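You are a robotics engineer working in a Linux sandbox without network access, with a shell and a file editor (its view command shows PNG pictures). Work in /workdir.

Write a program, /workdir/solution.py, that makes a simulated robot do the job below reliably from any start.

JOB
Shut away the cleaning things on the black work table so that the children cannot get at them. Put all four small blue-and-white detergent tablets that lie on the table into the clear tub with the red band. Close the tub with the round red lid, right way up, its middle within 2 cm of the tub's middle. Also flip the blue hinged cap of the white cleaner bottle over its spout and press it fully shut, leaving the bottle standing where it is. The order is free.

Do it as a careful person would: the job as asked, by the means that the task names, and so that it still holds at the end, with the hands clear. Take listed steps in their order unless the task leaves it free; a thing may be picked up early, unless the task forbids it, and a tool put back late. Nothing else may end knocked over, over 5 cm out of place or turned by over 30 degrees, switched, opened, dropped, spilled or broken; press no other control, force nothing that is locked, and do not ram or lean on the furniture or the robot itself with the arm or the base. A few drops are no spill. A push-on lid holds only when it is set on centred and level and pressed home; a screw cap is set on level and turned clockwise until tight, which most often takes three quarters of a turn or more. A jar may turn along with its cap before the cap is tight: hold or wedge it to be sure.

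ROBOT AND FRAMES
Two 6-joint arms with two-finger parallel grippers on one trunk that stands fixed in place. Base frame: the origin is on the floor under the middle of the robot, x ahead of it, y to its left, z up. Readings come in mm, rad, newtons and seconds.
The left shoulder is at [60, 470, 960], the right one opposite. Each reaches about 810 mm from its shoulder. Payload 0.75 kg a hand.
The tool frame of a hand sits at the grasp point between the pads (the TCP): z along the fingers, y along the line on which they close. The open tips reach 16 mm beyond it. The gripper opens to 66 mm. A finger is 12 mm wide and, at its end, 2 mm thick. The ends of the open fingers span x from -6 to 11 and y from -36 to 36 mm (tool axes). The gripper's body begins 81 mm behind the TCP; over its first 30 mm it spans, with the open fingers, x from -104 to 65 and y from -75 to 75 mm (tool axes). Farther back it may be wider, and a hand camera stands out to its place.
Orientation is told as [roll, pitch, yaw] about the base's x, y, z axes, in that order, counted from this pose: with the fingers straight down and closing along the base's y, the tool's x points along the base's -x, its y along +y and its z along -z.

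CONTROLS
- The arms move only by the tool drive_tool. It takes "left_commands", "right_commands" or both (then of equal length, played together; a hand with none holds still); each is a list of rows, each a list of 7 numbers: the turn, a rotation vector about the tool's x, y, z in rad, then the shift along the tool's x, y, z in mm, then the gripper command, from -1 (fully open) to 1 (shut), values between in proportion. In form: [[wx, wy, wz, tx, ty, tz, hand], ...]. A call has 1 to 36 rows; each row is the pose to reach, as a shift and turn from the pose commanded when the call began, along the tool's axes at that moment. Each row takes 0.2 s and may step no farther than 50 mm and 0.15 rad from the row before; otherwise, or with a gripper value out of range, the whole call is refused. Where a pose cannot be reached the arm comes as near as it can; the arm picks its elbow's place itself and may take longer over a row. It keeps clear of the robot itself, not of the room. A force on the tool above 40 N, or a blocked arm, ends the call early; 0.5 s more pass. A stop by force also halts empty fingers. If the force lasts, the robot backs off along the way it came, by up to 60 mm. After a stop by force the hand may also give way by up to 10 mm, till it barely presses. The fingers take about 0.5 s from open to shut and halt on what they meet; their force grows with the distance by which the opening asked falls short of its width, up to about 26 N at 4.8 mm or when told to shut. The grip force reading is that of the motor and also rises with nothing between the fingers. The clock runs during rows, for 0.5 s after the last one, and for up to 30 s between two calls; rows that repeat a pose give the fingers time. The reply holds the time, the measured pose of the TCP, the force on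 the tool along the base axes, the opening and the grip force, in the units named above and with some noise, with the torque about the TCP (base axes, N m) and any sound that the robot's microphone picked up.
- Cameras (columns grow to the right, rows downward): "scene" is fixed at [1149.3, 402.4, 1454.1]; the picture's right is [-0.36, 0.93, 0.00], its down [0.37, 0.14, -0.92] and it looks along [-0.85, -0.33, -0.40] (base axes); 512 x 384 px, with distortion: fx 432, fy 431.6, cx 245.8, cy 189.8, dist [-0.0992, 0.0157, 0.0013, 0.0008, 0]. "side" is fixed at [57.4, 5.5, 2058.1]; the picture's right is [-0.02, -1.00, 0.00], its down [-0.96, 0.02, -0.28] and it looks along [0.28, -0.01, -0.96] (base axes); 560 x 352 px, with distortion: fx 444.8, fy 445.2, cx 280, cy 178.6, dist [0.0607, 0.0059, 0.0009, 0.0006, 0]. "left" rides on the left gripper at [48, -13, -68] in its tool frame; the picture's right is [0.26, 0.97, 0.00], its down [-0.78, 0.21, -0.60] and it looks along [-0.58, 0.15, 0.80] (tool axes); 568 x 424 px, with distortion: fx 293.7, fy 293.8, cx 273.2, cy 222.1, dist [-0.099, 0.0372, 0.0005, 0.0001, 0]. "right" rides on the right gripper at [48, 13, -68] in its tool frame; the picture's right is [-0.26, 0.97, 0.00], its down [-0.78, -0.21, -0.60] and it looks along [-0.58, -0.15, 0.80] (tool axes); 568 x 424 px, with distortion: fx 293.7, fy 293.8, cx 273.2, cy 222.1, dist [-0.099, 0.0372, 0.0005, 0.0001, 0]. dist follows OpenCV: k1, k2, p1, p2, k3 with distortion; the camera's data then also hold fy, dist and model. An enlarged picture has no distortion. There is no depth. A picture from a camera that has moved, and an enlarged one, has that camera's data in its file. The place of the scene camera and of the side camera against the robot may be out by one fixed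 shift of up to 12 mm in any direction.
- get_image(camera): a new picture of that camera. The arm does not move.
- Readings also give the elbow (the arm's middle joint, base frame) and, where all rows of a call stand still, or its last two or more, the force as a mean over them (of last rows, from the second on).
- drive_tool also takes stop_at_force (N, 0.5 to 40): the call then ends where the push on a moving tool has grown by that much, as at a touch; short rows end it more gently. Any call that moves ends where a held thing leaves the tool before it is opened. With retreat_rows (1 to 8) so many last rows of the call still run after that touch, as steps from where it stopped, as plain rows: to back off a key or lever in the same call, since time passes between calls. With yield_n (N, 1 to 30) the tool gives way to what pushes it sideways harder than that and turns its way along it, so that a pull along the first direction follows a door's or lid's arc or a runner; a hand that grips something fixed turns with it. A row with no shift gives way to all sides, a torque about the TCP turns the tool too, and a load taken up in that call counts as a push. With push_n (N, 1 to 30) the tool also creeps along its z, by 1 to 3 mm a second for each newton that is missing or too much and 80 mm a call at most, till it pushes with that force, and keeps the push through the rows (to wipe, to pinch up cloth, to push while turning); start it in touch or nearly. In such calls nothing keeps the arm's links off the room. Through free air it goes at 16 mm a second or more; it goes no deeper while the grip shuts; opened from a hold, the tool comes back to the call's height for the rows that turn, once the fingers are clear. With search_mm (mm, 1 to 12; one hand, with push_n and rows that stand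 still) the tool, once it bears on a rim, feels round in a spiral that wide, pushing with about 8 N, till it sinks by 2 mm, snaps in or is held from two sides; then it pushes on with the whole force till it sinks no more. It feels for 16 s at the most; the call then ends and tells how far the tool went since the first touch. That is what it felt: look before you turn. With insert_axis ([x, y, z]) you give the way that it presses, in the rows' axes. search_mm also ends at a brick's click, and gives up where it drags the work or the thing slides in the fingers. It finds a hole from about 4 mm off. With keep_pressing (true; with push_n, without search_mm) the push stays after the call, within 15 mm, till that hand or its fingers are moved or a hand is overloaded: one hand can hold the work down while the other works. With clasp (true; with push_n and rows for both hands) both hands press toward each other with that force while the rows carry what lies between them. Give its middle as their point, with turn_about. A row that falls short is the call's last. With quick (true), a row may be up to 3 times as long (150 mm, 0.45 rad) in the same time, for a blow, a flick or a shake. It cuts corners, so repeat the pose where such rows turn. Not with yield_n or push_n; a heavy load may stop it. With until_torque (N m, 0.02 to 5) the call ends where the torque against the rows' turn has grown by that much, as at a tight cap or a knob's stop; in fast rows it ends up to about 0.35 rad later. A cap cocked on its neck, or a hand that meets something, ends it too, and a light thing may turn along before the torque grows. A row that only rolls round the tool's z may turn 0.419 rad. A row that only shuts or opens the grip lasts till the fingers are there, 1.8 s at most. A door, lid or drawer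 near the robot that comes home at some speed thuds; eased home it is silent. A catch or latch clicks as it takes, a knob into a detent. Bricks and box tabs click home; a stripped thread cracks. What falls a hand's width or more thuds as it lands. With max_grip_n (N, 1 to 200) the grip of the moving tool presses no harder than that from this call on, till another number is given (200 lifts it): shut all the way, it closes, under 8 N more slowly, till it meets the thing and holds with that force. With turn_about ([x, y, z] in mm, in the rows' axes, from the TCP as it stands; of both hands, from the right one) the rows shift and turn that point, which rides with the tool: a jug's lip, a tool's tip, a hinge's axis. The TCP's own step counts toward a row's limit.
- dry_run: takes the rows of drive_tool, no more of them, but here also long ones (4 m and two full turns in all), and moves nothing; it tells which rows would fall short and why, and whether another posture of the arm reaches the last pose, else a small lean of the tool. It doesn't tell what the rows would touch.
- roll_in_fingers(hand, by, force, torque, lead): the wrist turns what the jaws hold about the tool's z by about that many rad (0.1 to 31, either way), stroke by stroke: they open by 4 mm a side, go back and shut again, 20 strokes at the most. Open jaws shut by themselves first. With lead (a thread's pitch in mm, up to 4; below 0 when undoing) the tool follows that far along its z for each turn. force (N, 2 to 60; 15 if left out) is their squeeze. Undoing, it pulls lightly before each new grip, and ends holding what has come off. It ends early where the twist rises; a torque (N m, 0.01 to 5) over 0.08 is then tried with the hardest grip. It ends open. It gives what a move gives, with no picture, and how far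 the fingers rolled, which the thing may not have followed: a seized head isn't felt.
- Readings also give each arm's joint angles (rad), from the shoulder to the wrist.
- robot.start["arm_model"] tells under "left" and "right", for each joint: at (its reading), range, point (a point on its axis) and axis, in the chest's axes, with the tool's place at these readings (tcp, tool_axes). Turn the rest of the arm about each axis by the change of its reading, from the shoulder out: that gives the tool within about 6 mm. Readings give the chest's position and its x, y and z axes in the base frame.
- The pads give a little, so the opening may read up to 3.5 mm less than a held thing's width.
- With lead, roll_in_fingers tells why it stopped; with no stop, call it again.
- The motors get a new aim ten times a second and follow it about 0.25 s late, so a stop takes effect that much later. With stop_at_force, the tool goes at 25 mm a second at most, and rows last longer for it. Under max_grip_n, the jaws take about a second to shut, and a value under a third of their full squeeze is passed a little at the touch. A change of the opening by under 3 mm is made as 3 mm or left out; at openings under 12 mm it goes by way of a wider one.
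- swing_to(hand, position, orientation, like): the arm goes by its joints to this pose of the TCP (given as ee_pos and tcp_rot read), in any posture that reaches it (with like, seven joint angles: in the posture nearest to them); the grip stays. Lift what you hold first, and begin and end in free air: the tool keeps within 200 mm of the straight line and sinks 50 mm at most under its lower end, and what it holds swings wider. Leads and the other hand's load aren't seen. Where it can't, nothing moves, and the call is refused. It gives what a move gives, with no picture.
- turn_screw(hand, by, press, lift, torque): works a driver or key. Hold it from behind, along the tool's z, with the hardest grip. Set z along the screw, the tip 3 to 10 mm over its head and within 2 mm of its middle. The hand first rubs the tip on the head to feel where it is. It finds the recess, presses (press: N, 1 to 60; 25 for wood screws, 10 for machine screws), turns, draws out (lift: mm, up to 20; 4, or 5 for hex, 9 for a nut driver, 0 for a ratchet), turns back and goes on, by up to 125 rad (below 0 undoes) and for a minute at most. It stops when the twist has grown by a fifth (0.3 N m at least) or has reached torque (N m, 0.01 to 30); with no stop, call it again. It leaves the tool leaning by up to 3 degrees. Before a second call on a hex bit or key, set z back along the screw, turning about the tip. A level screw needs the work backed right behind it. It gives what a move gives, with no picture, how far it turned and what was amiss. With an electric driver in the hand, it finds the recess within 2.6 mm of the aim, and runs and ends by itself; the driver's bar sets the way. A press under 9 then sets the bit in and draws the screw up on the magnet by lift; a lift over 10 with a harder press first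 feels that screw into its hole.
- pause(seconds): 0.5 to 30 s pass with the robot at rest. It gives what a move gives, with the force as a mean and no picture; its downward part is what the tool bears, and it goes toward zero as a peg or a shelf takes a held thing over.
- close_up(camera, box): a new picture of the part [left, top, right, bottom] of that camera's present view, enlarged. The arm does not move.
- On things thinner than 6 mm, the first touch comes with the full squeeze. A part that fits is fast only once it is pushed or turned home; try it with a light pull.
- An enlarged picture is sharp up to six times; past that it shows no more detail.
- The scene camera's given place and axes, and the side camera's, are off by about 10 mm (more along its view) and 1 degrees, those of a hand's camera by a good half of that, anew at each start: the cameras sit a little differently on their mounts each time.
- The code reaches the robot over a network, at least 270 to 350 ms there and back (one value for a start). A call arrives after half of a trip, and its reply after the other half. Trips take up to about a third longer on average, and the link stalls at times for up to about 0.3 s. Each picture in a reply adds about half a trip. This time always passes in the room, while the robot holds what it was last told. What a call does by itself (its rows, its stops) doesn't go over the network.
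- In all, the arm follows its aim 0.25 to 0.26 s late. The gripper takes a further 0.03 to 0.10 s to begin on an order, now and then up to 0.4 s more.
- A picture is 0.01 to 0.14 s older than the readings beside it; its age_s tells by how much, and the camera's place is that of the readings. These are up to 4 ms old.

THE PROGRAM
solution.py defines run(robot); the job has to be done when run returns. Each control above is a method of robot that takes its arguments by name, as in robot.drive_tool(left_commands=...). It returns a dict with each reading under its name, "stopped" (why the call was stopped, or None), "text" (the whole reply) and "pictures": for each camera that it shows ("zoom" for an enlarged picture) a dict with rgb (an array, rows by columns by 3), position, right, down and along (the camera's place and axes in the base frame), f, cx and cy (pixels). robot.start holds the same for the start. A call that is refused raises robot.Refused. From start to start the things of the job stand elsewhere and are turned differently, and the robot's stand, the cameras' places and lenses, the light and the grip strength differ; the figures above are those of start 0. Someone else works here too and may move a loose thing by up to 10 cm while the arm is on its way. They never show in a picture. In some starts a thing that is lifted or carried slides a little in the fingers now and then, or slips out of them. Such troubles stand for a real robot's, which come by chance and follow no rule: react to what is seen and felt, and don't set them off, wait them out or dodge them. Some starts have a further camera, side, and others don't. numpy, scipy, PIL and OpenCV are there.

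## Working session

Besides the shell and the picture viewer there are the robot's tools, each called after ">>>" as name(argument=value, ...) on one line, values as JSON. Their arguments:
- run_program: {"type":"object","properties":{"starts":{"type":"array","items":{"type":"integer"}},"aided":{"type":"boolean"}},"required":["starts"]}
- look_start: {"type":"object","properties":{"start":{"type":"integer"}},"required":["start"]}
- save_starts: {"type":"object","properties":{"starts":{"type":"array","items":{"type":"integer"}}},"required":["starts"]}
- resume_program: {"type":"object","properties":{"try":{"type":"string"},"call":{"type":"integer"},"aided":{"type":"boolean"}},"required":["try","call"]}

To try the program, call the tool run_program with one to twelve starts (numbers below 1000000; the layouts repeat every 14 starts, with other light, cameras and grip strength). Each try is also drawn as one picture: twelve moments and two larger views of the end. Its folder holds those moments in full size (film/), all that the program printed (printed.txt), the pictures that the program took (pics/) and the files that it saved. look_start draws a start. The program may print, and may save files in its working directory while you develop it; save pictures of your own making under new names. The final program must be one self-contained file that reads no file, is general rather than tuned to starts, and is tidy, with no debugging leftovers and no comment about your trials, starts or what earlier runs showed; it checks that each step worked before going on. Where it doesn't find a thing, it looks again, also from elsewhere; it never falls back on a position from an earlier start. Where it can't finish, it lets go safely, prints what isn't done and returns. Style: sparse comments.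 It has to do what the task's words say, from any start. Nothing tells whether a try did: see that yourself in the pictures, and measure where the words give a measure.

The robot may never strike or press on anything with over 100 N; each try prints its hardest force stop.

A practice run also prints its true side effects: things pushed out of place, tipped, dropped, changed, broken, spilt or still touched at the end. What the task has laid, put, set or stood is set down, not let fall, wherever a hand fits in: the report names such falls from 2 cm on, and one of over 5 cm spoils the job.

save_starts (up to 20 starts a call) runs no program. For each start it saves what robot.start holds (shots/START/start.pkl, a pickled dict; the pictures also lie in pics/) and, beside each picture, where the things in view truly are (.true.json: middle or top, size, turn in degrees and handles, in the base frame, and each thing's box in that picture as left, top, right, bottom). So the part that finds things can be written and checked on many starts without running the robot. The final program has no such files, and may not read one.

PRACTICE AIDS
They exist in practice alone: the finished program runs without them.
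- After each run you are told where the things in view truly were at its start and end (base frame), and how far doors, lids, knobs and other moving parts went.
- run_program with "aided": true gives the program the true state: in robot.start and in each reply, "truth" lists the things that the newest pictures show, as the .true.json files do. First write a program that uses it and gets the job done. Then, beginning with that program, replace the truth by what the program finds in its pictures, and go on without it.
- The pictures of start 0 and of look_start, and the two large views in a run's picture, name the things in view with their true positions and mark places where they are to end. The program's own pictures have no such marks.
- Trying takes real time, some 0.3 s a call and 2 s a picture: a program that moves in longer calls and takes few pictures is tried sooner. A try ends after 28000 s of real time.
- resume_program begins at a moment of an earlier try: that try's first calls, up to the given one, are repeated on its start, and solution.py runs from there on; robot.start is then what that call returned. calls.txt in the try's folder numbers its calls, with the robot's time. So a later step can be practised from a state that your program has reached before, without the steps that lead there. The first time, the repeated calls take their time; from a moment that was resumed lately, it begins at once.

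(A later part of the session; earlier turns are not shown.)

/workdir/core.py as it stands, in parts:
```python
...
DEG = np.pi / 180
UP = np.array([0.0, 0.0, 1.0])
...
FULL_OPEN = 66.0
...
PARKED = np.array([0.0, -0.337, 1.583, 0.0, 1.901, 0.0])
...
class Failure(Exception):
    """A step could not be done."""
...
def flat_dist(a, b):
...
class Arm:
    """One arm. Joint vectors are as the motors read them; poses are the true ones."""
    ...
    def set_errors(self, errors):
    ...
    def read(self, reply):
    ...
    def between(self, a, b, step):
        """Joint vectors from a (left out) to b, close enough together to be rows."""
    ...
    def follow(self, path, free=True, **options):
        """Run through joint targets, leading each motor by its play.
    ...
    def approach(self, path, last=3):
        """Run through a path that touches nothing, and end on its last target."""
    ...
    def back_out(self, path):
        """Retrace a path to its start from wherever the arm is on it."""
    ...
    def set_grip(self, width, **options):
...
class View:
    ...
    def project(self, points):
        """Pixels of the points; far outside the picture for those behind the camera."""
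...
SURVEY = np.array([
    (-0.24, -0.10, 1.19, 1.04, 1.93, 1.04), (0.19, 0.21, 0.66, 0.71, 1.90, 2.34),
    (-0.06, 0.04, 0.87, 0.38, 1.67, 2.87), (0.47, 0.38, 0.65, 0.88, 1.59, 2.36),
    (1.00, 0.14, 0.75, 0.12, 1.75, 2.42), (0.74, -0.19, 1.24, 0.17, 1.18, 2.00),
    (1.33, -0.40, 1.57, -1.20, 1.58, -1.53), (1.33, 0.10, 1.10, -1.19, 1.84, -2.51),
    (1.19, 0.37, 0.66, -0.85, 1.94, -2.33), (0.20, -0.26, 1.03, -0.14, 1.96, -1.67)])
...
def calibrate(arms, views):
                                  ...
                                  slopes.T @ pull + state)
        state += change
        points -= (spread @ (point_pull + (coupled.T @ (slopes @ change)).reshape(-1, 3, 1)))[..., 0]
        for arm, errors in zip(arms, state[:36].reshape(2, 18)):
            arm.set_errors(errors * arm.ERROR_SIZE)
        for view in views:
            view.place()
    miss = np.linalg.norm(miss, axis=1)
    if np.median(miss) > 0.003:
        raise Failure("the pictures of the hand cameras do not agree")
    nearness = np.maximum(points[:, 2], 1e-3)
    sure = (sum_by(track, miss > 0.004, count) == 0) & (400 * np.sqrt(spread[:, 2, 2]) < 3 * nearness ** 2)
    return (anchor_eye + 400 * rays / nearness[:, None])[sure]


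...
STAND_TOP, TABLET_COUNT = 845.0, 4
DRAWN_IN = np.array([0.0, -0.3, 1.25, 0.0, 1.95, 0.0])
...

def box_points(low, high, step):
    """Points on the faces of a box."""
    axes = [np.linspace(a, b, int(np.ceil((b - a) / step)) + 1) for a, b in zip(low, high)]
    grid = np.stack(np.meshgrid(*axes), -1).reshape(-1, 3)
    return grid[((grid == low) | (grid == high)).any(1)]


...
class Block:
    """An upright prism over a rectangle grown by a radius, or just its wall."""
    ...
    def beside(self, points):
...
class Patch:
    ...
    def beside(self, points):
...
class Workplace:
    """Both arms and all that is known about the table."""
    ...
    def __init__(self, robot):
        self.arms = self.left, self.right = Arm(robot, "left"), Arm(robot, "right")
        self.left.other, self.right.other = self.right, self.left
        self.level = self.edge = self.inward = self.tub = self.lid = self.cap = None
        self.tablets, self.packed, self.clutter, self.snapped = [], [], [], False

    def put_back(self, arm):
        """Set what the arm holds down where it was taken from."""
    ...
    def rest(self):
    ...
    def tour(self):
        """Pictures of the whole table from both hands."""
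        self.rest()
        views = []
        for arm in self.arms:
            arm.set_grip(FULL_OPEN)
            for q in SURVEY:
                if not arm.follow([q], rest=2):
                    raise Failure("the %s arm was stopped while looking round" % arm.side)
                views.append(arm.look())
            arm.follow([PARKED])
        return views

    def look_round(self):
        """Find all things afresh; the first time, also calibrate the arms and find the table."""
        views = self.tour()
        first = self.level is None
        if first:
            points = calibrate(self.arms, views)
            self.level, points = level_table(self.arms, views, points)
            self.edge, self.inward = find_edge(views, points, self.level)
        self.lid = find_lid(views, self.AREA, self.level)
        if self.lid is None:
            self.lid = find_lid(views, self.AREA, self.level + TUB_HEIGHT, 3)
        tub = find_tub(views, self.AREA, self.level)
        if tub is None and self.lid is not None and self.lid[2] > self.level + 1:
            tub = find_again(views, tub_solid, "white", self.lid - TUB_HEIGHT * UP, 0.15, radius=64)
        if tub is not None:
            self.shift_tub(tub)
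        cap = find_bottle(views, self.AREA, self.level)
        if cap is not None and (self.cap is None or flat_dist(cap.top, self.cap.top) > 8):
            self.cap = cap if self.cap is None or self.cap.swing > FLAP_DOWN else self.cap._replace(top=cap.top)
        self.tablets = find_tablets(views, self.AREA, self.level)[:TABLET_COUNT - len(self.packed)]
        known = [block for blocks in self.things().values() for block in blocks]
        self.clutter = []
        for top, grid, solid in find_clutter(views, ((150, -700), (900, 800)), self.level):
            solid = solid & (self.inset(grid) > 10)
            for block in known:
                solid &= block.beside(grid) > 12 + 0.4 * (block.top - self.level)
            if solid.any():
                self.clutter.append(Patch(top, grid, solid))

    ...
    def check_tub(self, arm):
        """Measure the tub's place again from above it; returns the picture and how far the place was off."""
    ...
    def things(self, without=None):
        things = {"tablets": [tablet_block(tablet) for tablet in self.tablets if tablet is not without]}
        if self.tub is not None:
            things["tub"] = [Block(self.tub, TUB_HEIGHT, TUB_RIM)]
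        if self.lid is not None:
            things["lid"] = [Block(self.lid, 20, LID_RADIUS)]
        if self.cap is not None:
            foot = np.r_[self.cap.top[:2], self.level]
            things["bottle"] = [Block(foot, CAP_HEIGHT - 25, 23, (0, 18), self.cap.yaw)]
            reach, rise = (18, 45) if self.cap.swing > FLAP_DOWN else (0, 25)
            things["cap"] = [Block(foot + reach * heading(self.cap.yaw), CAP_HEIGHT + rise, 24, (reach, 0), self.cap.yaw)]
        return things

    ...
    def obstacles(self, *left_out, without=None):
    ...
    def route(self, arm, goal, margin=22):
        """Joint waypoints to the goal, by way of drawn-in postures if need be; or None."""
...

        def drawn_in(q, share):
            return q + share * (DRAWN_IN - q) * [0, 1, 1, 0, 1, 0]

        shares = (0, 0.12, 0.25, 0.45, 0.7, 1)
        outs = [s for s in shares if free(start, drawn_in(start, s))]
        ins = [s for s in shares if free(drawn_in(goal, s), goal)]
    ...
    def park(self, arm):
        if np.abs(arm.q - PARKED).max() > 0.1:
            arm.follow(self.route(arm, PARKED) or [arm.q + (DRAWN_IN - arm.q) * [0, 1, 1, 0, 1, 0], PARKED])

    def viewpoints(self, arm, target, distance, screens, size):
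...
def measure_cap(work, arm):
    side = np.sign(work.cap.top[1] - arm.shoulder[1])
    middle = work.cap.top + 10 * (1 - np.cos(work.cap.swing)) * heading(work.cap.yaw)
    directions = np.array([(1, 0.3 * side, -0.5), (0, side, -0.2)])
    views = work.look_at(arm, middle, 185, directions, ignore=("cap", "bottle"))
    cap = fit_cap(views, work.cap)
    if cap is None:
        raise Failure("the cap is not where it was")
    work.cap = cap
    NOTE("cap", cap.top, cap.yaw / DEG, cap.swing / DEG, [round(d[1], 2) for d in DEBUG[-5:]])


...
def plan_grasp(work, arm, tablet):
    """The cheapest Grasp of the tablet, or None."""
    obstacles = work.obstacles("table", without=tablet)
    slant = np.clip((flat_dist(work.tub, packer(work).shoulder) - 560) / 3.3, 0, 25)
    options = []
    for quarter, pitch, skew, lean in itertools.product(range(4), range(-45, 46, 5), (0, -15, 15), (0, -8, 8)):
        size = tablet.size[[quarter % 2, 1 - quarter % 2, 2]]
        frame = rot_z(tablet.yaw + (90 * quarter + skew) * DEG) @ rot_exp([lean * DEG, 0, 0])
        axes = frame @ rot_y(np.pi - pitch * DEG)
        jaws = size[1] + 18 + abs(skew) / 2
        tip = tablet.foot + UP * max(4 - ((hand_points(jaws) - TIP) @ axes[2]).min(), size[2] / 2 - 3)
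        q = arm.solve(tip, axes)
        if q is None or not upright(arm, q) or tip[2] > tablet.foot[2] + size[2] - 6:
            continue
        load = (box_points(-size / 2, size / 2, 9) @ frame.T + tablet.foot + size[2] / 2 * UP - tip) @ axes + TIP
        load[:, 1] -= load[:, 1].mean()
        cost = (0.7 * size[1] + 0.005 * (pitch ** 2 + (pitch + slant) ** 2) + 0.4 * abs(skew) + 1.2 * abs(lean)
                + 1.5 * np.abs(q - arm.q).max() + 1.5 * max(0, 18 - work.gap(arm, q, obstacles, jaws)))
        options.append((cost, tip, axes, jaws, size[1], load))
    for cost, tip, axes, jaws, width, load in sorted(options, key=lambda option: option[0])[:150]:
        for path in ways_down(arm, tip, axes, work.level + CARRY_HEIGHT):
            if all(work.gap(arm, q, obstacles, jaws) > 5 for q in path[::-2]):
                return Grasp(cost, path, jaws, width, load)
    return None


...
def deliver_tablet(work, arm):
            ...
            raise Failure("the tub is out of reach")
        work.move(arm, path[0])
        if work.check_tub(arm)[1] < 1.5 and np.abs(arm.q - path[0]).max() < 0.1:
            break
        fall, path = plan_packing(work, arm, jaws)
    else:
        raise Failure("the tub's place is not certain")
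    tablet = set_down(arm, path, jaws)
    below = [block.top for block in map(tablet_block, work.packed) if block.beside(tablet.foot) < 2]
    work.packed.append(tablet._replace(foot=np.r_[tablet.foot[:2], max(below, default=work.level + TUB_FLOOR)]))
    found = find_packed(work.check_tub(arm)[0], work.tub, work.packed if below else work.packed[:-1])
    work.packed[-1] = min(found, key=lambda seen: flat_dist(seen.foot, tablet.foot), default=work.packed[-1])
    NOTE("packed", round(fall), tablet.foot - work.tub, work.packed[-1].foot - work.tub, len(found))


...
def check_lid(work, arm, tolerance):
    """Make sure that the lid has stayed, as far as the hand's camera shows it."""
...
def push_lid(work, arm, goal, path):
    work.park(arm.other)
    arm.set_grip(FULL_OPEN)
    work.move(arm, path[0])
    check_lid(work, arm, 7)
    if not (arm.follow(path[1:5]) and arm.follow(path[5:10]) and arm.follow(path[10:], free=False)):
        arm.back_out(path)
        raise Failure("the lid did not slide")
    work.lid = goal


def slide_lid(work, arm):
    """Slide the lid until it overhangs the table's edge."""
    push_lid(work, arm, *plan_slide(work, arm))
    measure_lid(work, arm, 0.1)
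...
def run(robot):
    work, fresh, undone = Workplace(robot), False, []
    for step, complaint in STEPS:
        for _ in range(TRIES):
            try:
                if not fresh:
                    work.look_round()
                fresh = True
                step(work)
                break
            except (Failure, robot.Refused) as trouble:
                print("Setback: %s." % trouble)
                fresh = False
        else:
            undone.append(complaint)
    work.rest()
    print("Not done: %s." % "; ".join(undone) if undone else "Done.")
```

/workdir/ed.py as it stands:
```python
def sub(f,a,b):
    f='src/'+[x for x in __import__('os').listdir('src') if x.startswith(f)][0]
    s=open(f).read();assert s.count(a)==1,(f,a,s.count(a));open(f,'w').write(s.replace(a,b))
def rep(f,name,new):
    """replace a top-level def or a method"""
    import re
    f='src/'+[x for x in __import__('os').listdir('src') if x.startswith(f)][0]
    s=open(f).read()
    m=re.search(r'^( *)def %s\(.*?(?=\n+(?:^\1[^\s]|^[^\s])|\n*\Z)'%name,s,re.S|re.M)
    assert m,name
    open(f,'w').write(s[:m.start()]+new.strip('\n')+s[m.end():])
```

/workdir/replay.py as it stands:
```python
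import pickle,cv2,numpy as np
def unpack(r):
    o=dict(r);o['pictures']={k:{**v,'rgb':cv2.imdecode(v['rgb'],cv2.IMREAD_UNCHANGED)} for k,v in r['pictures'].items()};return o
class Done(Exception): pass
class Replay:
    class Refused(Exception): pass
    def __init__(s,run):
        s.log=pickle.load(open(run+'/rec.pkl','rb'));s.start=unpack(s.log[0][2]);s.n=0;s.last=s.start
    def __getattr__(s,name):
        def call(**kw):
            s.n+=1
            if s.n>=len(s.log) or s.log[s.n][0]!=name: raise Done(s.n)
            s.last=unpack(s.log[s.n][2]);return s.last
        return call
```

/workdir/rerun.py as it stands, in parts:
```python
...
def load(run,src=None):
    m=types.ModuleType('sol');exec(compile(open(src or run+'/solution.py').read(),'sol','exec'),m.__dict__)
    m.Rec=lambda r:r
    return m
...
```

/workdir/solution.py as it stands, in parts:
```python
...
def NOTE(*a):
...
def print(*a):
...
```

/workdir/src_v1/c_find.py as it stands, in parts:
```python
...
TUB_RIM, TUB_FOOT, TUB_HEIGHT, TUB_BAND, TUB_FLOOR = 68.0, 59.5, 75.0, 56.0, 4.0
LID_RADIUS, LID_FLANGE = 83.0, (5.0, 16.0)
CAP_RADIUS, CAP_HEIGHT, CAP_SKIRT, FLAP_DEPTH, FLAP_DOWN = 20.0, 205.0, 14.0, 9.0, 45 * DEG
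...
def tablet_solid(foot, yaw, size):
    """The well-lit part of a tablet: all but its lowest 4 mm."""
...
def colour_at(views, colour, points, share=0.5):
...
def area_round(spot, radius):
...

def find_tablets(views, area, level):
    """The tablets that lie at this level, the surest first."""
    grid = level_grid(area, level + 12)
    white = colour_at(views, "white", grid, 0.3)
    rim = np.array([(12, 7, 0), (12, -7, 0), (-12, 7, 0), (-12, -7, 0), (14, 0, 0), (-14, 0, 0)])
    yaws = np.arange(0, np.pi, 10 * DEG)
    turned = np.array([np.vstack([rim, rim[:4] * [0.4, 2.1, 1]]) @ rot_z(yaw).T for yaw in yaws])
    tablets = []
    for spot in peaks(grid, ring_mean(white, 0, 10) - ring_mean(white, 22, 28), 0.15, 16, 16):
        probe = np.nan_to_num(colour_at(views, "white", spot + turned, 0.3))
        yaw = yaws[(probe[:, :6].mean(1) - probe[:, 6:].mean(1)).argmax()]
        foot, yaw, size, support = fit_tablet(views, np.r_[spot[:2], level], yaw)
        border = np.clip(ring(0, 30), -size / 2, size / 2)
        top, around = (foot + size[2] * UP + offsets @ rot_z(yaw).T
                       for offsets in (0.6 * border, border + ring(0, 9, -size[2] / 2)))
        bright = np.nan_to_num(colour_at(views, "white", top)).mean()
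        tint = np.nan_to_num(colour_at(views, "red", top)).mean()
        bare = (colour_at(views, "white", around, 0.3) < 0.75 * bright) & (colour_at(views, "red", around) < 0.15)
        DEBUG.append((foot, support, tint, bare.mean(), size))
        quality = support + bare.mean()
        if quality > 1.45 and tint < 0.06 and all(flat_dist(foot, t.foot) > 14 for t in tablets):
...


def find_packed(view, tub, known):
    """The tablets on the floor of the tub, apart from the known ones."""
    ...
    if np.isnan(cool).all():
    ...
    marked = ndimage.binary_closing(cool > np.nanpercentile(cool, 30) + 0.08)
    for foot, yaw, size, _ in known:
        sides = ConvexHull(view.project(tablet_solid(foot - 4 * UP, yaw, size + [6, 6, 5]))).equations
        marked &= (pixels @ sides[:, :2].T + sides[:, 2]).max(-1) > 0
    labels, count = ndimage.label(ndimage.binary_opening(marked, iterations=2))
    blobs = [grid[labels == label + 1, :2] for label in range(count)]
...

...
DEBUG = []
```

View /workdir/start0/pics/000_scene.png

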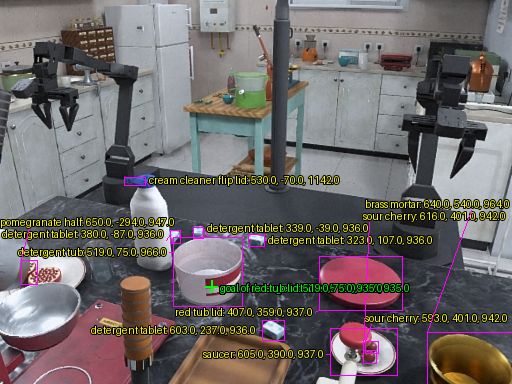

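```bash
cd /workdir; cat > t.py <<'EOF'
from ed import *
import re
# debugging lists go; NOTE lines are stripped by the plain build
s=open('src/c_find.py').read()
s=re.sub(r'^ *DEBUG(\.append\(.*\)| = \[\])\n','',s,flags=re.M);open('src/c_find.py','w').write(s)
sub('e_','NOTE("cap", cap.top, cap.yaw / DEG, cap.swing / DEG, [round(d[1], 2) for d in DEBUG[-5:]])','NOTE("cap", cap.top, cap.yaw / DEG, cap.swing / DEG)')

sub('c_','LID_RADIUS, LID_FLANGE = 83.0, (5.0, 16.0)','LID_RADIUS, LID_HEIGHT, LID_FLANGE = 83.0, 18.0, (5.0, 16.0)')
sub('c_','''def find_tablets(views, area, level):
    """The tablets that lie at this level, the surest first."""''','''def find_tablets(views, area, level, on_red=False):
    """The tablets that lie at this level, the surest first."""''')
sub('c_','''        bare = (colour_at(views, "white", around, 0.3) < 0.75 * bright) & (colour_at(views, "red", around) < 0.15)
''','''        bare = colour_at(views, "white", around, 0.3) < 0.75 * bright
        bare &= (colour_at(views, "red", around) > 0.15) == on_red
''')
sub('d_','''        self.tablets = find_tablets(views, self.AREA, self.level)[:TABLET_COUNT - len(self.packed)]
''','''        tablets = find_tablets(views, self.AREA, self.level)
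        if self.lid is not None:
            tablets += find_tablets(views, area_round(self.lid, LID_RADIUS + 30), self.lid[2] + LID_HEIGHT, True)
        self.tablets = tablets[:TABLET_COUNT - len(self.packed)]
''')
sub('d_','''[Block(self.lid, 20, LID_RADIUS)]''','''[Block(self.lid, LID_HEIGHT + 2, LID_RADIUS)]''')
sub('f_','''    obstacles = work.obstacles("table", without=tablet)
''','''    obstacles = work.obstacles("table", "lid" if tablet.foot[2] > work.level + 1 else None, without=tablet)
''')
sub('d_','''        self.rest()
        views = []
        for arm in self.arms:
            arm.set_grip(FULL_OPEN)
            for q in SURVEY:
''','''        self.rest()
        views, aside = [], next(self.asides)
        for arm in self.arms:
            arm.set_grip(FULL_OPEN)
            for q in SURVEY - [aside, 0, 0, 0, 0, 0]:
''')
sub('d_','''        """Pictures of the whole table from both hands."""''','''        """Pictures of the whole table from both hands, from other places than the last time."""''')
sub('d_','''        self.tablets, self.packed, self.clutter, self.snapped = [], [], [], False
''','''        self.tablets, self.packed, self.clutter, self.snapped = [], [], [], False
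        self.asides = itertools.cycle((0.0, 0.1, -0.06, 0.2))
''')
sub('d_','''            arm.follow(self.route(arm, PARKED) or [arm.q + (DRAWN_IN - arm.q) * [0, 1, 1, 0, 1, 0], PARKED])
''','''            route = None if self.edge is None else self.route(arm, PARKED)
            arm.follow(route or [drawn_in(arm.q, 1), PARKED])
''')
sub('d_','''        def drawn_in(q, share):
            return q + share * (DRAWN_IN - q) * [0, 1, 1, 0, 1, 0]

''','')
sub('d_','''def box_points(''','''def drawn_in(q, share):
    return q + share * (DRAWN_IN - q) * [0, 1, 1, 0, 1, 0]


def box_points(''')
sub('d_','''        first = self.level is None
        if first:
''','''        if self.edge is None:
''')
sub('b_','''    if np.median(miss) > 0.003:
''','''    if np.median(miss) > 0.003:
        for arm in arms:
            arm.set_errors(np.zeros(18))
''')
sub('g_','''    check_lid(work, arm, 7)
    if not (arm.follow(path[1:5]) and arm.follow(path[5:10]) and arm.follow(path[10:], free=False)):
        arm.back_out(path)
        raise Failure("the lid did not slide")
''','''    check_lid(work, arm, 7)
    try:
        arm.approach(path[:10], 5)
        check_lid(work, arm, 12)
        if not arm.follow(path[10:], free=False):
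            raise Failure("the lid did not slide")
    except Failure:
        arm.back_out(path)
        raise
''')
sub('f_','''    below = [block.top for block in map(tablet_block, work.packed) if block.beside(tablet.foot) < 2]
    work.packed.append(tablet._replace(foot=np.r_[tablet.foot[:2], max(below, default=work.level + TUB_FLOOR)]))
    found = find_packed(work.check_tub(arm)[0], work.tub, work.packed if below else work.packed[:-1])
''','''    view, moved = work.check_tub(arm)
    if moved > 12:
        raise Failure("the tub moved while a tablet was put in")
    below = [block.top for block in map(tablet_block, work.packed) if block.beside(tablet.foot) < 2]
    work.packed.append(tablet._replace(foot=np.r_[tablet.foot[:2], max(below, default=work.level + TUB_FLOOR)]))
    found = find_packed(view, work.tub, work.packed if below else work.packed[:-1])
''')
sub('c_','''    for foot, yaw, size, _ in known:
        sides = ConvexHull(view.project(tablet_solid(foot - 4 * UP, yaw, size + [6, 6, 5]))).equations
''','''    for foot, yaw, size, _ in known:
        corners = view.project(tablet_solid(foot - 4 * UP, yaw, size + [6, 6, 5]))
        sides = ConvexHull(corners, qhull_options="QJ").equations
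''')
sub('h_','''            except (Failure, robot.Refused) as trouble:''','''            except troubles as trouble:''')
sub('h_','''    work, fresh, undone = Workplace(robot), False, []
''','''    work, fresh, undone = Workplace(robot), False, []
    troubles = Failure, robot.Refused, ValueError
''')
sub('h_','''    work.rest()
''','''    with contextlib.suppress(*troubles):
        work.rest()
''')
EOF
python3 t.py
cat > build.py <<'EOF'
"""python3 build.py [hook]  -> solution.py"""
import sys,glob,re
parts=[open(f).read().rstrip('\n') for f in sorted(glob.glob('src/*.py'))]
txt='\n\n\n'.join(p.lstrip('\n') for p in parts)+'\n'
open('core.py','w').write(txt)
if len(sys.argv)>1:
    txt+='\n\n'+open('hooks/rec.py').read()+''.join('\n\n'+open(f'hooks/{h}.py').read() for h in sys.argv[1:])
else:
    txt=re.sub(r'^ *NOTE\(.*\)\n','',txt,flags=re.M)
open('solution.py','w').write(txt)
compile(txt,'solution.py','exec')
print(len(txt.splitlines()),'lines')
EOF
cat > hooks/fault.py <<'EOF'
# fault injection for practice: the fingers open for a moment in the middle of a carry
_W = []
_init = Workplace.__init__


def _keep(self, robot):
    _init(self, robot); _W.append(self)


Workplace.__init__ = _keep
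_send = Arm.send
_S = {'n': 0, 'done': 0}


def _drop(arm, commands, upto):
    held, arm.held = arm.held, None
    _send(arm, commands[:upto])
    grip, arm.grip = arm.grip, min(66, arm.opening + 14)
    _send(arm, commands[upto - 1:upto + 1], rest=1)
    arm.grip = grip
    NOTE('INJECT drop', held.name, arm.tip())
    _S['done'] += 1
    arm.held = held
    return _send(arm, [arm.command], rest=8)


def _faulty(arm, commands, rest=0, step=45.0, retries=3, **options):
    if arm.held and len(commands):
        stops = [arm.command, *commands]
        fine = [q for a, b in zip(stops, stops[1:]) for q in arm.between(a, b, 12.0)]
        for k, q in enumerate(fine):
            if k and FAULT(_W[0], arm, q, k / len(fine)):
                return _drop(arm, fine, k)
    return _send(arm, commands, rest, step, retries, **options)


Arm.send = _faulty
EOF
cat > hooks/f_tab.py <<'EOF'
def FAULT(w, arm, q, share):
    if arm.held.name != 'tablet' or _S['done'] >= 3:
        return False
    tip = arm.tip(q)
    if tip[2] < w.level + 85:
        return False
    key = len(w.packed)
    if _S.get('last') == key:
        return False
    tub = flat_dist(tip, w.tub)
    hit = flat_dist(tip, w.lid) < 60 or (key == 1 and tub < 100) or (key == 2 and tub < 40) or (key == 3 and tub < 130)
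    if hit:
        _S['last'] = key
    return hit
EOF
python3 build.py fault f_tab; python3 -m pyflakes core.py 2>&1 | grep -v NOTE | head
```

```text
1770 lines
python3.13: No module named pyflakes
```

>>> run_program(starts=[42,44,45,46,47,49], aided=true)

```text
start 42: the program crashed; ended at 107 s after 48 calls; force stops 0; side effects: none; picture: runs/024_start42/film.png
truly, at the start (base frame, mm): detergent tablet middle [339.0, -39.0, 936.0], turned -159.0 degrees; detergent tub middle [519.0, 75.0, 966.0], turned -99.0 degrees; detergent tablet middle [323.0, 107.0, 936.0], turned -94.0 degrees; detergent tablet middle [603.0, 237.0, 936.0], turned -112.0 degrees; detergent tablet middle [380.0, -87.0, 936.0], turned 4.0 degrees; red tub lid middle [407.0, 359.0, 937.0], turned 120.0 degrees; cream cleaner flip lid middle [530.0, -70.0, 1142.0], turned to 150.0 degrees (shut 0.0, open 150.0); brass pestle middle [575.0, 635.0, 998.0], turned -90.0 degrees; sour cherry middle [593.0, 401.0, 942.0], turned -90.0 degrees; sour cherry middle [593.0, 378.0, 942.0], turned -90.0 degrees; saucer middle [605.0, 390.0, 937.0], turned -90.0 degrees; sour cherry middle [616.0, 401.0, 942.0], turned -90.0 degrees; side plate middle [620.0, -455.0, 937.0], turned -90.0 degrees; sour cherry middle [616.0, 378.0, 942.0], turned -90.0 degrees; brass mortar middle [640.0, 540.0, 964.0], turned -90.0 degrees; pomegranate half middle [650.0, -294.0, 947.0], turned -90.0 degrees
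truly, at the end (base frame, mm): detergent tablet middle [339.0, -39.0, 936.0], turned -159.0 degrees; detergent tub middle [519.0, 75.0, 966.0], turned -99.0 degrees; detergent tablet middle [323.0, 107.0, 936.0], turned -94.0 degrees; detergent tablet middle [603.0, 237.0, 936.0], turned -112.0 degrees; detergent tablet middle [380.0, -87.0, 936.0], turned 4.0 degrees; red tub lid middle [407.0, 359.0, 937.0], turned 120.0 degrees; cream cleaner flip lid middle [530.0, -70.0, 1142.0], turned to 150.0 degrees (shut 0.0, open 150.0); cream cleaner middle [490.0, -70.0, 1031.0], turned -90.0 degrees; tea glass middle [580.0, -140.0, 969.0], turned -90.0 degrees; pomegranate half middle [650.0, -226.0, 947.0], turned -90.0 degrees; pomegranate plate middle [650.0, -260.0, 939.0], turned -90.0 degrees; pomegranate half middle [650.0, -294.0, 947.0], turned -90.0 degrees; brass pestle middle [575.0, 635.0, 998.0], turned -90.0 degrees; sour cherry middle [593.0, 401.0, 942.0], turned -90.0 degrees; sour cherry middle [593.0, 378.0, 942.0], turned -90.0 degrees; side plate middle [620.0, -455.0, 937.0], turned -90.0 degrees
truly, parts that move: cream cleaner flip lid turns from 0 (shut) to 150 (open) degrees: 150 at the start, 150 to 150 on the way, 150 at the end; cherry stoner plunger slides from 0 (shut) to 22 (open) mm: -0 at the start, -0 to -0 on the way, -0 at the end
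Traceback (most recent call last):
  File "solution.py", line 1668, in run
    step(work)
    ~~~~^^^^^^
  File "solution.py", line 1247, in shut_cap
    measure_cap(work, min(work.arms, key=lambda arm: flat_dist(work.cap.top, arm.shoulder)))
    ~~~~~~~~~~~^^^^^^^^^^^^^^^^^^^^^^^^^^^^^^^^^^^^^^^^^^^^^^^^^^^^^^^^^^^^^^^^^^^^^^^^^^^^^
  File "solution.py", line 1185, in measure_cap
    NOTE("cap", cap.top, cap.yaw / DEG, cap.swing / DEG)
    ^^^^
NameError: name 'NOTE' is not defined. Did you mean: 'NOSE'?

start 44: the program crashed; ended at 108 s after 48 calls; force stops 0; side effects: none; picture: runs/024_start44/film.png
truly, at the start (base frame, mm): detergent tablet middle [259.0, 123.0, 936.0], turned 147.0 degrees; detergent tub middle [498.0, 149.0, 966.0], turned -14.0 degrees; detergent tablet middle [288.0, 178.0, 936.0], turned 70.0 degrees; detergent tablet middle [493.0, 335.0, 936.0], turned -114.0 degrees; detergent tablet middle [270.0, -29.0, 936.0], turned -123.0 degrees; red tub lid middle [311.0, 328.0, 937.0], turned -96.0 degrees; cream cleaner flip lid middle [480.0, -20.0, 1142.0], turned to 150.0 degrees (shut 0.0, open 150.0); sour cherry middle [543.0, 451.0, 942.0], turned -90.0 degrees; sour cherry middle [543.0, 428.0, 942.0], turned -90.0 degrees; saucer middle [555.0, 440.0, 937.0], turned -90.0 degrees; sour cherry middle [566.0, 451.0, 942.0], turned -90.0 degrees; sour cherry middle [566.0, 428.0, 942.0], turned -90.0 degrees; side plate middle [570.0, -405.0, 937.0], turned -90.0 degrees; brass pestle middle [525.0, 685.0, 998.0], turned -90.0 degrees; brass mortar middle [590.0, 590.0, 964.0], turned -90.0 degrees; cherry stoner plunger middle [680.0, 430.0, 1071.0], slid to -0.0 (shut 0.0, open 22.0)
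truly, at the end (base frame, mm): detergent tablet middle [259.0, 123.0, 936.0], turned 147.0 degrees; detergent tub middle [498.0, 149.0, 966.0], turned -14.0 degrees; detergent tablet middle [288.0, 178.0, 936.0], turned 70.0 degrees; detergent tablet middle [493.0, 335.0, 936.0], turned -114.0 degrees; detergent tablet middle [270.0, -29.0, 936.0], turned -123.0 degrees; red tub lid middle [311.0, 328.0, 937.0], turned -96.0 degrees; cream cleaner flip lid middle [480.0, -20.0, 1142.0], turned to 150.0 degrees (shut 0.0, open 150.0); cream cleaner middle [440.0, -20.0, 1031.0], turned -90.0 degrees; tea glass middle [530.0, -90.0, 969.0], turned -90.0 degrees; pomegranate half middle [600.0, -176.0, 947.0], turned -90.0 degrees; pomegranate plate middle [600.0, -210.0, 939.0], turned -90.0 degrees; pomegranate half middle [600.0, -244.0, 947.0], turned -90.0 degrees; sour cherry middle [543.0, 451.0, 942.0], turned -90.0 degrees; sour cherry middle [543.0, 428.0, 942.0], turned -90.0 degrees; saucer middle [555.0, 440.0, 937.0], turned -90.0 degrees; sour cherry middle [566.0, 451.0, 942.0], turned -90.0 degrees
truly, parts that move: cream cleaner flip lid turns from 0 (shut) to 150 (open) degrees: 150 at the start, 150 to 150 on the way, 150 at the end; cherry stoner plunger slides from 0 (shut) to 22 (open) mm: -0 at the start, -0 to -0 on the way, -0 at the end; press lever turns from 0 (shut) to 62 (open) degrees: 0 at the start, 0 to 0 on the way, 0 at the end
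Traceback (most recent call last):
  File "solution.py", line 1668, in run
    step(work)
    ~~~~^^^^^^
  File "solution.py", line 1247, in shut_cap
    measure_cap(work, min(work.arms, key=lambda arm: flat_dist(work.cap.top, arm.shoulder)))
    ~~~~~~~~~~~^^^^^^^^^^^^^^^^^^^^^^^^^^^^^^^^^^^^^^^^^^^^^^^^^^^^^^^^^^^^^^^^^^^^^^^^^^^^^
  File "solution.py", line 1185, in measure_cap
    NOTE("cap", cap.top, cap.yaw / DEG, cap.swing / DEG)
    ^^^^
NameError: name 'NOTE' is not defined. Did you mean: 'NOSE'?

start 45: the program crashed; ended at 110 s after 48 calls; force stops 0; side effects: none; picture: runs/024_start45/film.png
truly, at the start (base frame, mm): detergent tablet middle [402.0, 17.0, 936.0], turned 44.0 degrees; detergent tub middle [589.0, 80.0, 966.0], turned 82.0 degrees; detergent tablet middle [475.0, 67.0, 936.0], turned -12.0 degrees; detergent tablet middle [651.0, 242.0, 936.0], turned 143.0 degrees; detergent tablet middle [358.0, -114.0, 936.0], turned 174.0 degrees; red tub lid middle [437.0, 313.0, 937.0], turned -156.0 degrees; cream cleaner flip lid middle [580.0, -70.0, 1142.0], turned to 150.0 degrees (shut 0.0, open 150.0); brass pestle middle [625.0, 635.0, 998.0], turned -90.0 degrees; sour cherry middle [643.0, 401.0, 942.0], turned -90.0 degrees; sour cherry middle [643.0, 378.0, 942.0], turned -90.0 degrees; saucer middle [655.0, 390.0, 937.0], turned -90.0 degrees; sour cherry middle [666.0, 401.0, 942.0], turned -90.0 degrees; sour cherry middle [666.0, 378.0, 942.0], turned -90.0 degrees; side plate middle [670.0, -455.0, 937.0], turned -90.0 degrees; brass mortar middle [690.0, 540.0, 964.0], turned -90.0 degrees
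truly, at the end (base frame, mm): detergent tablet middle [402.0, 17.0, 936.0], turned 44.0 degrees; detergent tub middle [589.0, 80.0, 966.0], turned 82.0 degrees; detergent tablet middle [475.0, 67.0, 936.0], turned -12.0 degrees; detergent tablet middle [651.0, 242.0, 936.0], turned 143.0 degrees; detergent tablet middle [358.0, -114.0, 936.0], turned 174.0 degrees; red tub lid middle [437.0, 313.0, 937.0], turned -156.0 degrees; cream cleaner flip lid middle [580.0, -70.0, 1142.0], turned to 150.0 degrees (shut 0.0, open 150.0); cream cleaner middle [540.0, -70.0, 1031.0], turned -90.0 degrees; tea glass middle [630.0, -140.0, 969.0], turned -90.0 degrees; pomegranate half middle [700.0, -226.0, 947.0], turned -90.0 degrees; pomegranate plate middle [700.0, -260.0, 939.0], turned -90.0 degrees; pomegranate half middle [700.0, -294.0, 947.0], turned -90.0 degrees; side plate middle [670.0, -455.0, 937.0], turned -90.0 degrees; brass pestle middle [625.0, 635.0, 998.0], turned -90.0 degrees; pomegranate middle [911.0, -231.0, 972.0], turned 162.0 degrees; sour cherry middle [643.0, 401.0, 942.0], turned -90.0 degrees
truly, parts that move: cream cleaner flip lid turns from 0 (shut) to 150 (open) degrees: 150 at the start, 150 to 150 on the way, 150 at the end; cherry stoner plunger slides from 0 (shut) to 22 (open) mm: -0 at the start, -0 to -0 on the way, -0 at the end
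Traceback (most recent call last):
  File "solution.py", line 1668, in run
    step(work)
    ~~~~^^^^^^
  File "solution.py", line 1247, in shut_cap
    measure_cap(work, min(work.arms, key=lambda arm: flat_dist(work.cap.top, arm.shoulder)))
    ~~~~~~~~~~~^^^^^^^^^^^^^^^^^^^^^^^^^^^^^^^^^^^^^^^^^^^^^^^^^^^^^^^^^^^^^^^^^^^^^^^^^^^^^
  File "solution.py", line 1185, in measure_cap
    NOTE("cap", cap.top, cap.yaw / DEG, cap.swing / DEG)
    ^^^^
NameError: name 'NOTE' is not defined. Did you mean: 'NOSE'?

start 46: the program crashed; ended at 108 s after 48 calls; force stops 0; side effects: none; picture: runs/024_start46/film.png
truly, at the start (base frame, mm): detergent tablet middle [368.0, -15.0, 936.0], turned -119.0 degrees; detergent tub middle [487.0, 122.0, 966.0], turned -87.0 degrees; detergent tablet middle [285.0, 162.0, 936.0], turned -95.0 degrees; detergent tablet middle [505.0, 256.0, 936.0], turned -49.0 degrees; detergent tablet middle [245.0, -111.0, 936.0], turned -107.0 degrees; red tub lid middle [372.0, 353.0, 937.0], turned 8.0 degrees; cream cleaner flip lid middle [480.0, -70.0, 1142.0], turned to 150.0 degrees (shut 0.0, open 150.0); brass pestle middle [525.0, 635.0, 998.0], turned -90.0 degrees; sour cherry middle [543.0, 401.0, 942.0], turned -90.0 degrees; sour cherry middle [543.0, 378.0, 942.0], turned -90.0 degrees; saucer middle [555.0, 390.0, 937.0], turned -90.0 degrees; side plate middle [570.0, -455.0, 937.0], turned -90.0 degrees; sour cherry middle [566.0, 401.0, 942.0], turned -90.0 degrees; sour cherry middle [566.0, 378.0, 942.0], turned -90.0 degrees; brass mortar middle [590.0, 540.0, 964.0], turned -90.0 degrees; cherry stoner plunger middle [680.0, 380.0, 1071.0], slid to -0.0 (shut 0.0, open 22.0)
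truly, at the end (base frame, mm): detergent tablet middle [368.0, -15.0, 936.0], turned -119.0 degrees; detergent tub middle [487.0, 122.0, 966.0], turned -87.0 degrees; detergent tablet middle [285.0, 162.0, 936.0], turned -95.0 degrees; detergent tablet middle [505.0, 256.0, 936.0], turned -49.0 degrees; detergent tablet middle [245.0, -111.0, 936.0], turned -107.0 degrees; red tub lid middle [372.0, 353.0, 937.0], turned 8.0 degrees; cream cleaner flip lid middle [480.0, -70.0, 1142.0], turned to 150.0 degrees (shut 0.0, open 150.0); cream cleaner middle [440.0, -70.0, 1031.0], turned -90.0 degrees; tea glass middle [530.0, -140.0, 969.0], turned -90.0 degrees; pomegranate half middle [600.0, -226.0, 947.0], turned -90.0 degrees; pomegranate plate middle [600.0, -260.0, 939.0], turned -90.0 degrees; pomegranate half middle [600.0, -294.0, 947.0], turned -90.0 degrees; brass pestle middle [525.0, 635.0, 998.0], turned -90.0 degrees; sour cherry middle [543.0, 401.0, 942.0], turned -90.0 degrees; sour cherry middle [543.0, 378.0, 942.0], turned -90.0 degrees; saucer middle [555.0, 390.0, 937.0], turned -90.0 degrees
truly, parts that move: cream cleaner flip lid turns from 0 (shut) to 150 (open) degrees: 150 at the start, 150 to 150 on the way, 150 at the end; cherry stoner plunger slides from 0 (shut) to 22 (open) mm: -0 at the start, -0 to -0 on the way, -0 at the end; press lever turns from 0 (shut) to 62 (open) degrees: 0 at the start, 0 to 0 on the way, 0 at the end
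Traceback (most recent call last):
  File "solution.py", line 1668, in run
    step(work)
    ~~~~^^^^^^
  File "solution.py", line 1247, in shut_cap
    measure_cap(work, min(work.arms, key=lambda arm: flat_dist(work.cap.top, arm.shoulder)))
    ~~~~~~~~~~~^^^^^^^^^^^^^^^^^^^^^^^^^^^^^^^^^^^^^^^^^^^^^^^^^^^^^^^^^^^^^^^^^^^^^^^^^^^^^
  File "solution.py", line 1185, in measure_cap
    NOTE("cap", cap.top, cap.yaw / DEG, cap.swing / DEG)
    ^^^^
NameError: name 'NOTE' is not defined. Did you mean: 'NOSE'?

start 47: the program crashed; ended at 107 s after 48 calls; force stops 0; side effects: none; picture: runs/024_start47/film.png
truly, at the start (base frame, mm): detergent tablet middle [243.0, 68.0, 936.0], turned 107.0 degrees; detergent tub middle [502.0, 65.0, 966.0], turned -178.0 degrees; detergent tablet middle [238.0, 127.0, 936.0], turned -47.0 degrees; detergent tablet middle [495.0, 192.0, 936.0], turned -6.0 degrees; detergent tablet middle [333.0, -75.0, 936.0], turned 159.0 degrees; red tub lid middle [330.0, 259.0, 937.0], turned -179.0 degrees; cream cleaner flip lid middle [480.0, -70.0, 1142.0], turned to 150.0 degrees (shut 0.0, open 150.0); brass pestle middle [525.0, 635.0, 998.0], turned -90.0 degrees; sour cherry middle [543.0, 401.0, 942.0], turned -90.0 degrees; sour cherry middle [543.0, 378.0, 942.0], turned -90.0 degrees; saucer middle [555.0, 390.0, 937.0], turned -90.0 degrees; sour cherry middle [566.0, 401.0, 942.0], turned -90.0 degrees; side plate middle [570.0, -455.0, 937.0], turned -90.0 degrees; sour cherry middle [566.0, 378.0, 942.0], turned -90.0 degrees; brass mortar middle [590.0, 540.0, 964.0], turned -90.0 degrees; cherry stoner plunger middle [680.0, 380.0, 1071.0], slid to -0.0 (shut 0.0, open 22.0)
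truly, at the end (base frame, mm): detergent tablet middle [243.0, 68.0, 936.0], turned 107.0 degrees; detergent tub middle [502.0, 65.0, 966.0], turned -178.0 degrees; detergent tablet middle [238.0, 127.0, 936.0], turned -47.0 degrees; detergent tablet middle [495.0, 192.0, 936.0], turned -6.0 degrees; detergent tablet middle [333.0, -75.0, 936.0], turned 159.0 degrees; red tub lid middle [330.0, 259.0, 937.0], turned -179.0 degrees; cream cleaner flip lid middle [480.0, -70.0, 1142.0], turned to 150.0 degrees (shut 0.0, open 150.0); cream cleaner middle [440.0, -70.0, 1031.0], turned -90.0 degrees; tea glass middle [530.0, -140.0, 969.0], turned -90.0 degrees; pomegranate half middle [600.0, -226.0, 947.0], turned -90.0 degrees; pomegranate plate middle [600.0, -260.0, 939.0], turned -90.0 degrees; pomegranate half middle [600.0, -294.0, 947.0], turned -90.0 degrees; brass pestle middle [525.0, 635.0, 998.0], turned -90.0 degrees; sour cherry middle [543.0, 401.0, 942.0], turned -90.0 degrees; sour cherry middle [543.0, 378.0, 942.0], turned -90.0 degrees; saucer middle [555.0, 390.0, 937.0], turned -90.0 degrees
truly, parts that move: cream cleaner flip lid turns from 0 (shut) to 150 (open) degrees: 150 at the start, 150 to 150 on the way, 150 at the end; cherry stoner plunger slides from 0 (shut) to 22 (open) mm: -0 at the start, -0 to -0 on the way, -0 at the end; press lever turns from 0 (shut) to 62 (open) degrees: 0 at the start, 0 to 0 on the way, 0 at the end
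Traceback (most recent call last):
  File "solution.py", line 1668, in run
    step(work)
    ~~~~^^^^^^
  File "solution.py", line 1247, in shut_cap
    measure_cap(work, min(work.arms, key=lambda arm: flat_dist(work.cap.top, arm.shoulder)))
    ~~~~~~~~~~~^^^^^^^^^^^^^^^^^^^^^^^^^^^^^^^^^^^^^^^^^^^^^^^^^^^^^^^^^^^^^^^^^^^^^^^^^^^^^
  File "solution.py", line 1185, in measure_cap
    NOTE("cap", cap.top, cap.yaw / DEG, cap.swing / DEG)
    ^^^^
NameError: name 'NOTE' is not defined. Did you mean: 'NOSE'?

start 49: the program crashed; ended at 112 s after 48 calls; force stops 0; side effects: none; picture: runs/024_start49/film.png
truly, at the start (base frame, mm): detergent tablet middle [399.0, 51.0, 936.0], turned 152.0 degrees; detergent tub middle [524.0, 172.0, 966.0], turned 23.0 degrees; detergent tablet middle [400.0, 110.0, 936.0], turned 145.0 degrees; detergent tablet middle [548.0, 363.0, 936.0], turned -124.0 degrees; detergent tablet middle [453.0, -63.0, 936.0], turned 96.0 degrees; red tub lid middle [386.0, 420.0, 937.0], turned 131.0 degrees; cream cleaner flip lid middle [530.0, 30.0, 1142.0], turned to 150.0 degrees (shut 0.0, open 150.0); sour cherry middle [593.0, 478.0, 942.0], turned -90.0 degrees; sour cherry middle [593.0, 501.0, 942.0], turned -90.0 degrees; saucer middle [605.0, 490.0, 937.0], turned -90.0 degrees; sour cherry middle [616.0, 478.0, 942.0], turned -90.0 degrees; sour cherry middle [616.0, 501.0, 942.0], turned -90.0 degrees; side plate middle [620.0, -355.0, 937.0], turned -90.0 degrees; brass pestle middle [575.0, 735.0, 998.0], turned -90.0 degrees; brass mortar middle [640.0, 640.0, 964.0], turned -90.0 degrees; cherry stoner plunger middle [730.0, 480.0, 1071.0], slid to -0.0 (shut 0.0, open 22.0)
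truly, at the end (base frame, mm): detergent tablet middle [399.0, 51.0, 936.0], turned 152.0 degrees; detergent tub middle [524.0, 172.0, 966.0], turned 23.0 degrees; detergent tablet middle [400.0, 110.0, 936.0], turned 145.0 degrees; detergent tablet middle [548.0, 363.0, 936.0], turned -124.0 degrees; detergent tablet middle [453.0, -63.0, 936.0], turned 96.0 degrees; red tub lid middle [386.0, 420.0, 937.0], turned 131.0 degrees; cream cleaner flip lid middle [530.0, 30.0, 1142.0], turned to 150.0 degrees (shut 0.0, open 150.0); cream cleaner middle [490.0, 30.0, 1031.0], turned -90.0 degrees; tea glass middle [580.0, -40.0, 969.0], turned -90.0 degrees; pomegranate half middle [650.0, -126.0, 947.0], turned -90.0 degrees; pomegranate plate middle [650.0, -160.0, 939.0], turned -90.0 degrees; pomegranate press middle [808.0, 90.0, 1031.0], turned -90.0 degrees; side plate middle [620.0, -355.0, 937.0], turned -90.0 degrees; press lever middle [884.0, 90.0, 1220.0], turned to 0.0 degrees (shut 0.0, open 62.0); pomegranate half middle [650.0, -194.0, 947.0], turned -90.0 degrees; sour cherry middle [593.0, 478.0, 942.0], turned -90.0 degrees
truly, parts that move: cream cleaner flip lid turns from 0 (shut) to 150 (open) degrees: 150 at the start, 150 to 150 on the way, 150 at the end; cherry stoner plunger slides from 0 (shut) to 22 (open) mm: -0 at the start, -0 to -0 on the way, -0 at the end; press lever turns from 0 (shut) to 62 (open) degrees: 0 at the start, 0 to 0 on the way, 0 at the end
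Traceback (most recent call last):
  File "solution.py", line 1668, in run
    step(work)
    ~~~~^^^^^^
  File "solution.py", line 1247, in shut_cap
    measure_cap(work, min(work.arms, key=lambda arm: flat_dist(work.cap.top, arm.shoulder)))
    ~~~~~~~~~~~^^^^^^^^^^^^^^^^^^^^^^^^^^^^^^^^^^^^^^^^^^^^^^^^^^^^^^^^^^^^^^^^^^^^^^^^^^^^^
  File "solution.py", line 1185, in measure_cap
    NOTE("cap", cap.top, cap.yaw / DEG, cap.swing / DEG)
    ^^^^
NameError: name 'NOTE' is not defined. Did you mean: 'NOSE'?
```

```bash
cd /workdir; python3 build.py job fault f_tab; cat > smoke.py <<'EOF'
import runpy,sys,os
from replay import *
g=runpy.run_path('solution.py');R=Replay(sys.argv[1]);os.chdir('/tmp')
try: g['run'](R)
except Done as e: print('replayed to',e,'of',len(R.log))
EOF
time python3 smoke.py runs/023_start42
```

```text
1792 lines
replayed to 115 of 198
real	0m20.902s
user	0m27.189s
sys	0m0.449s
```

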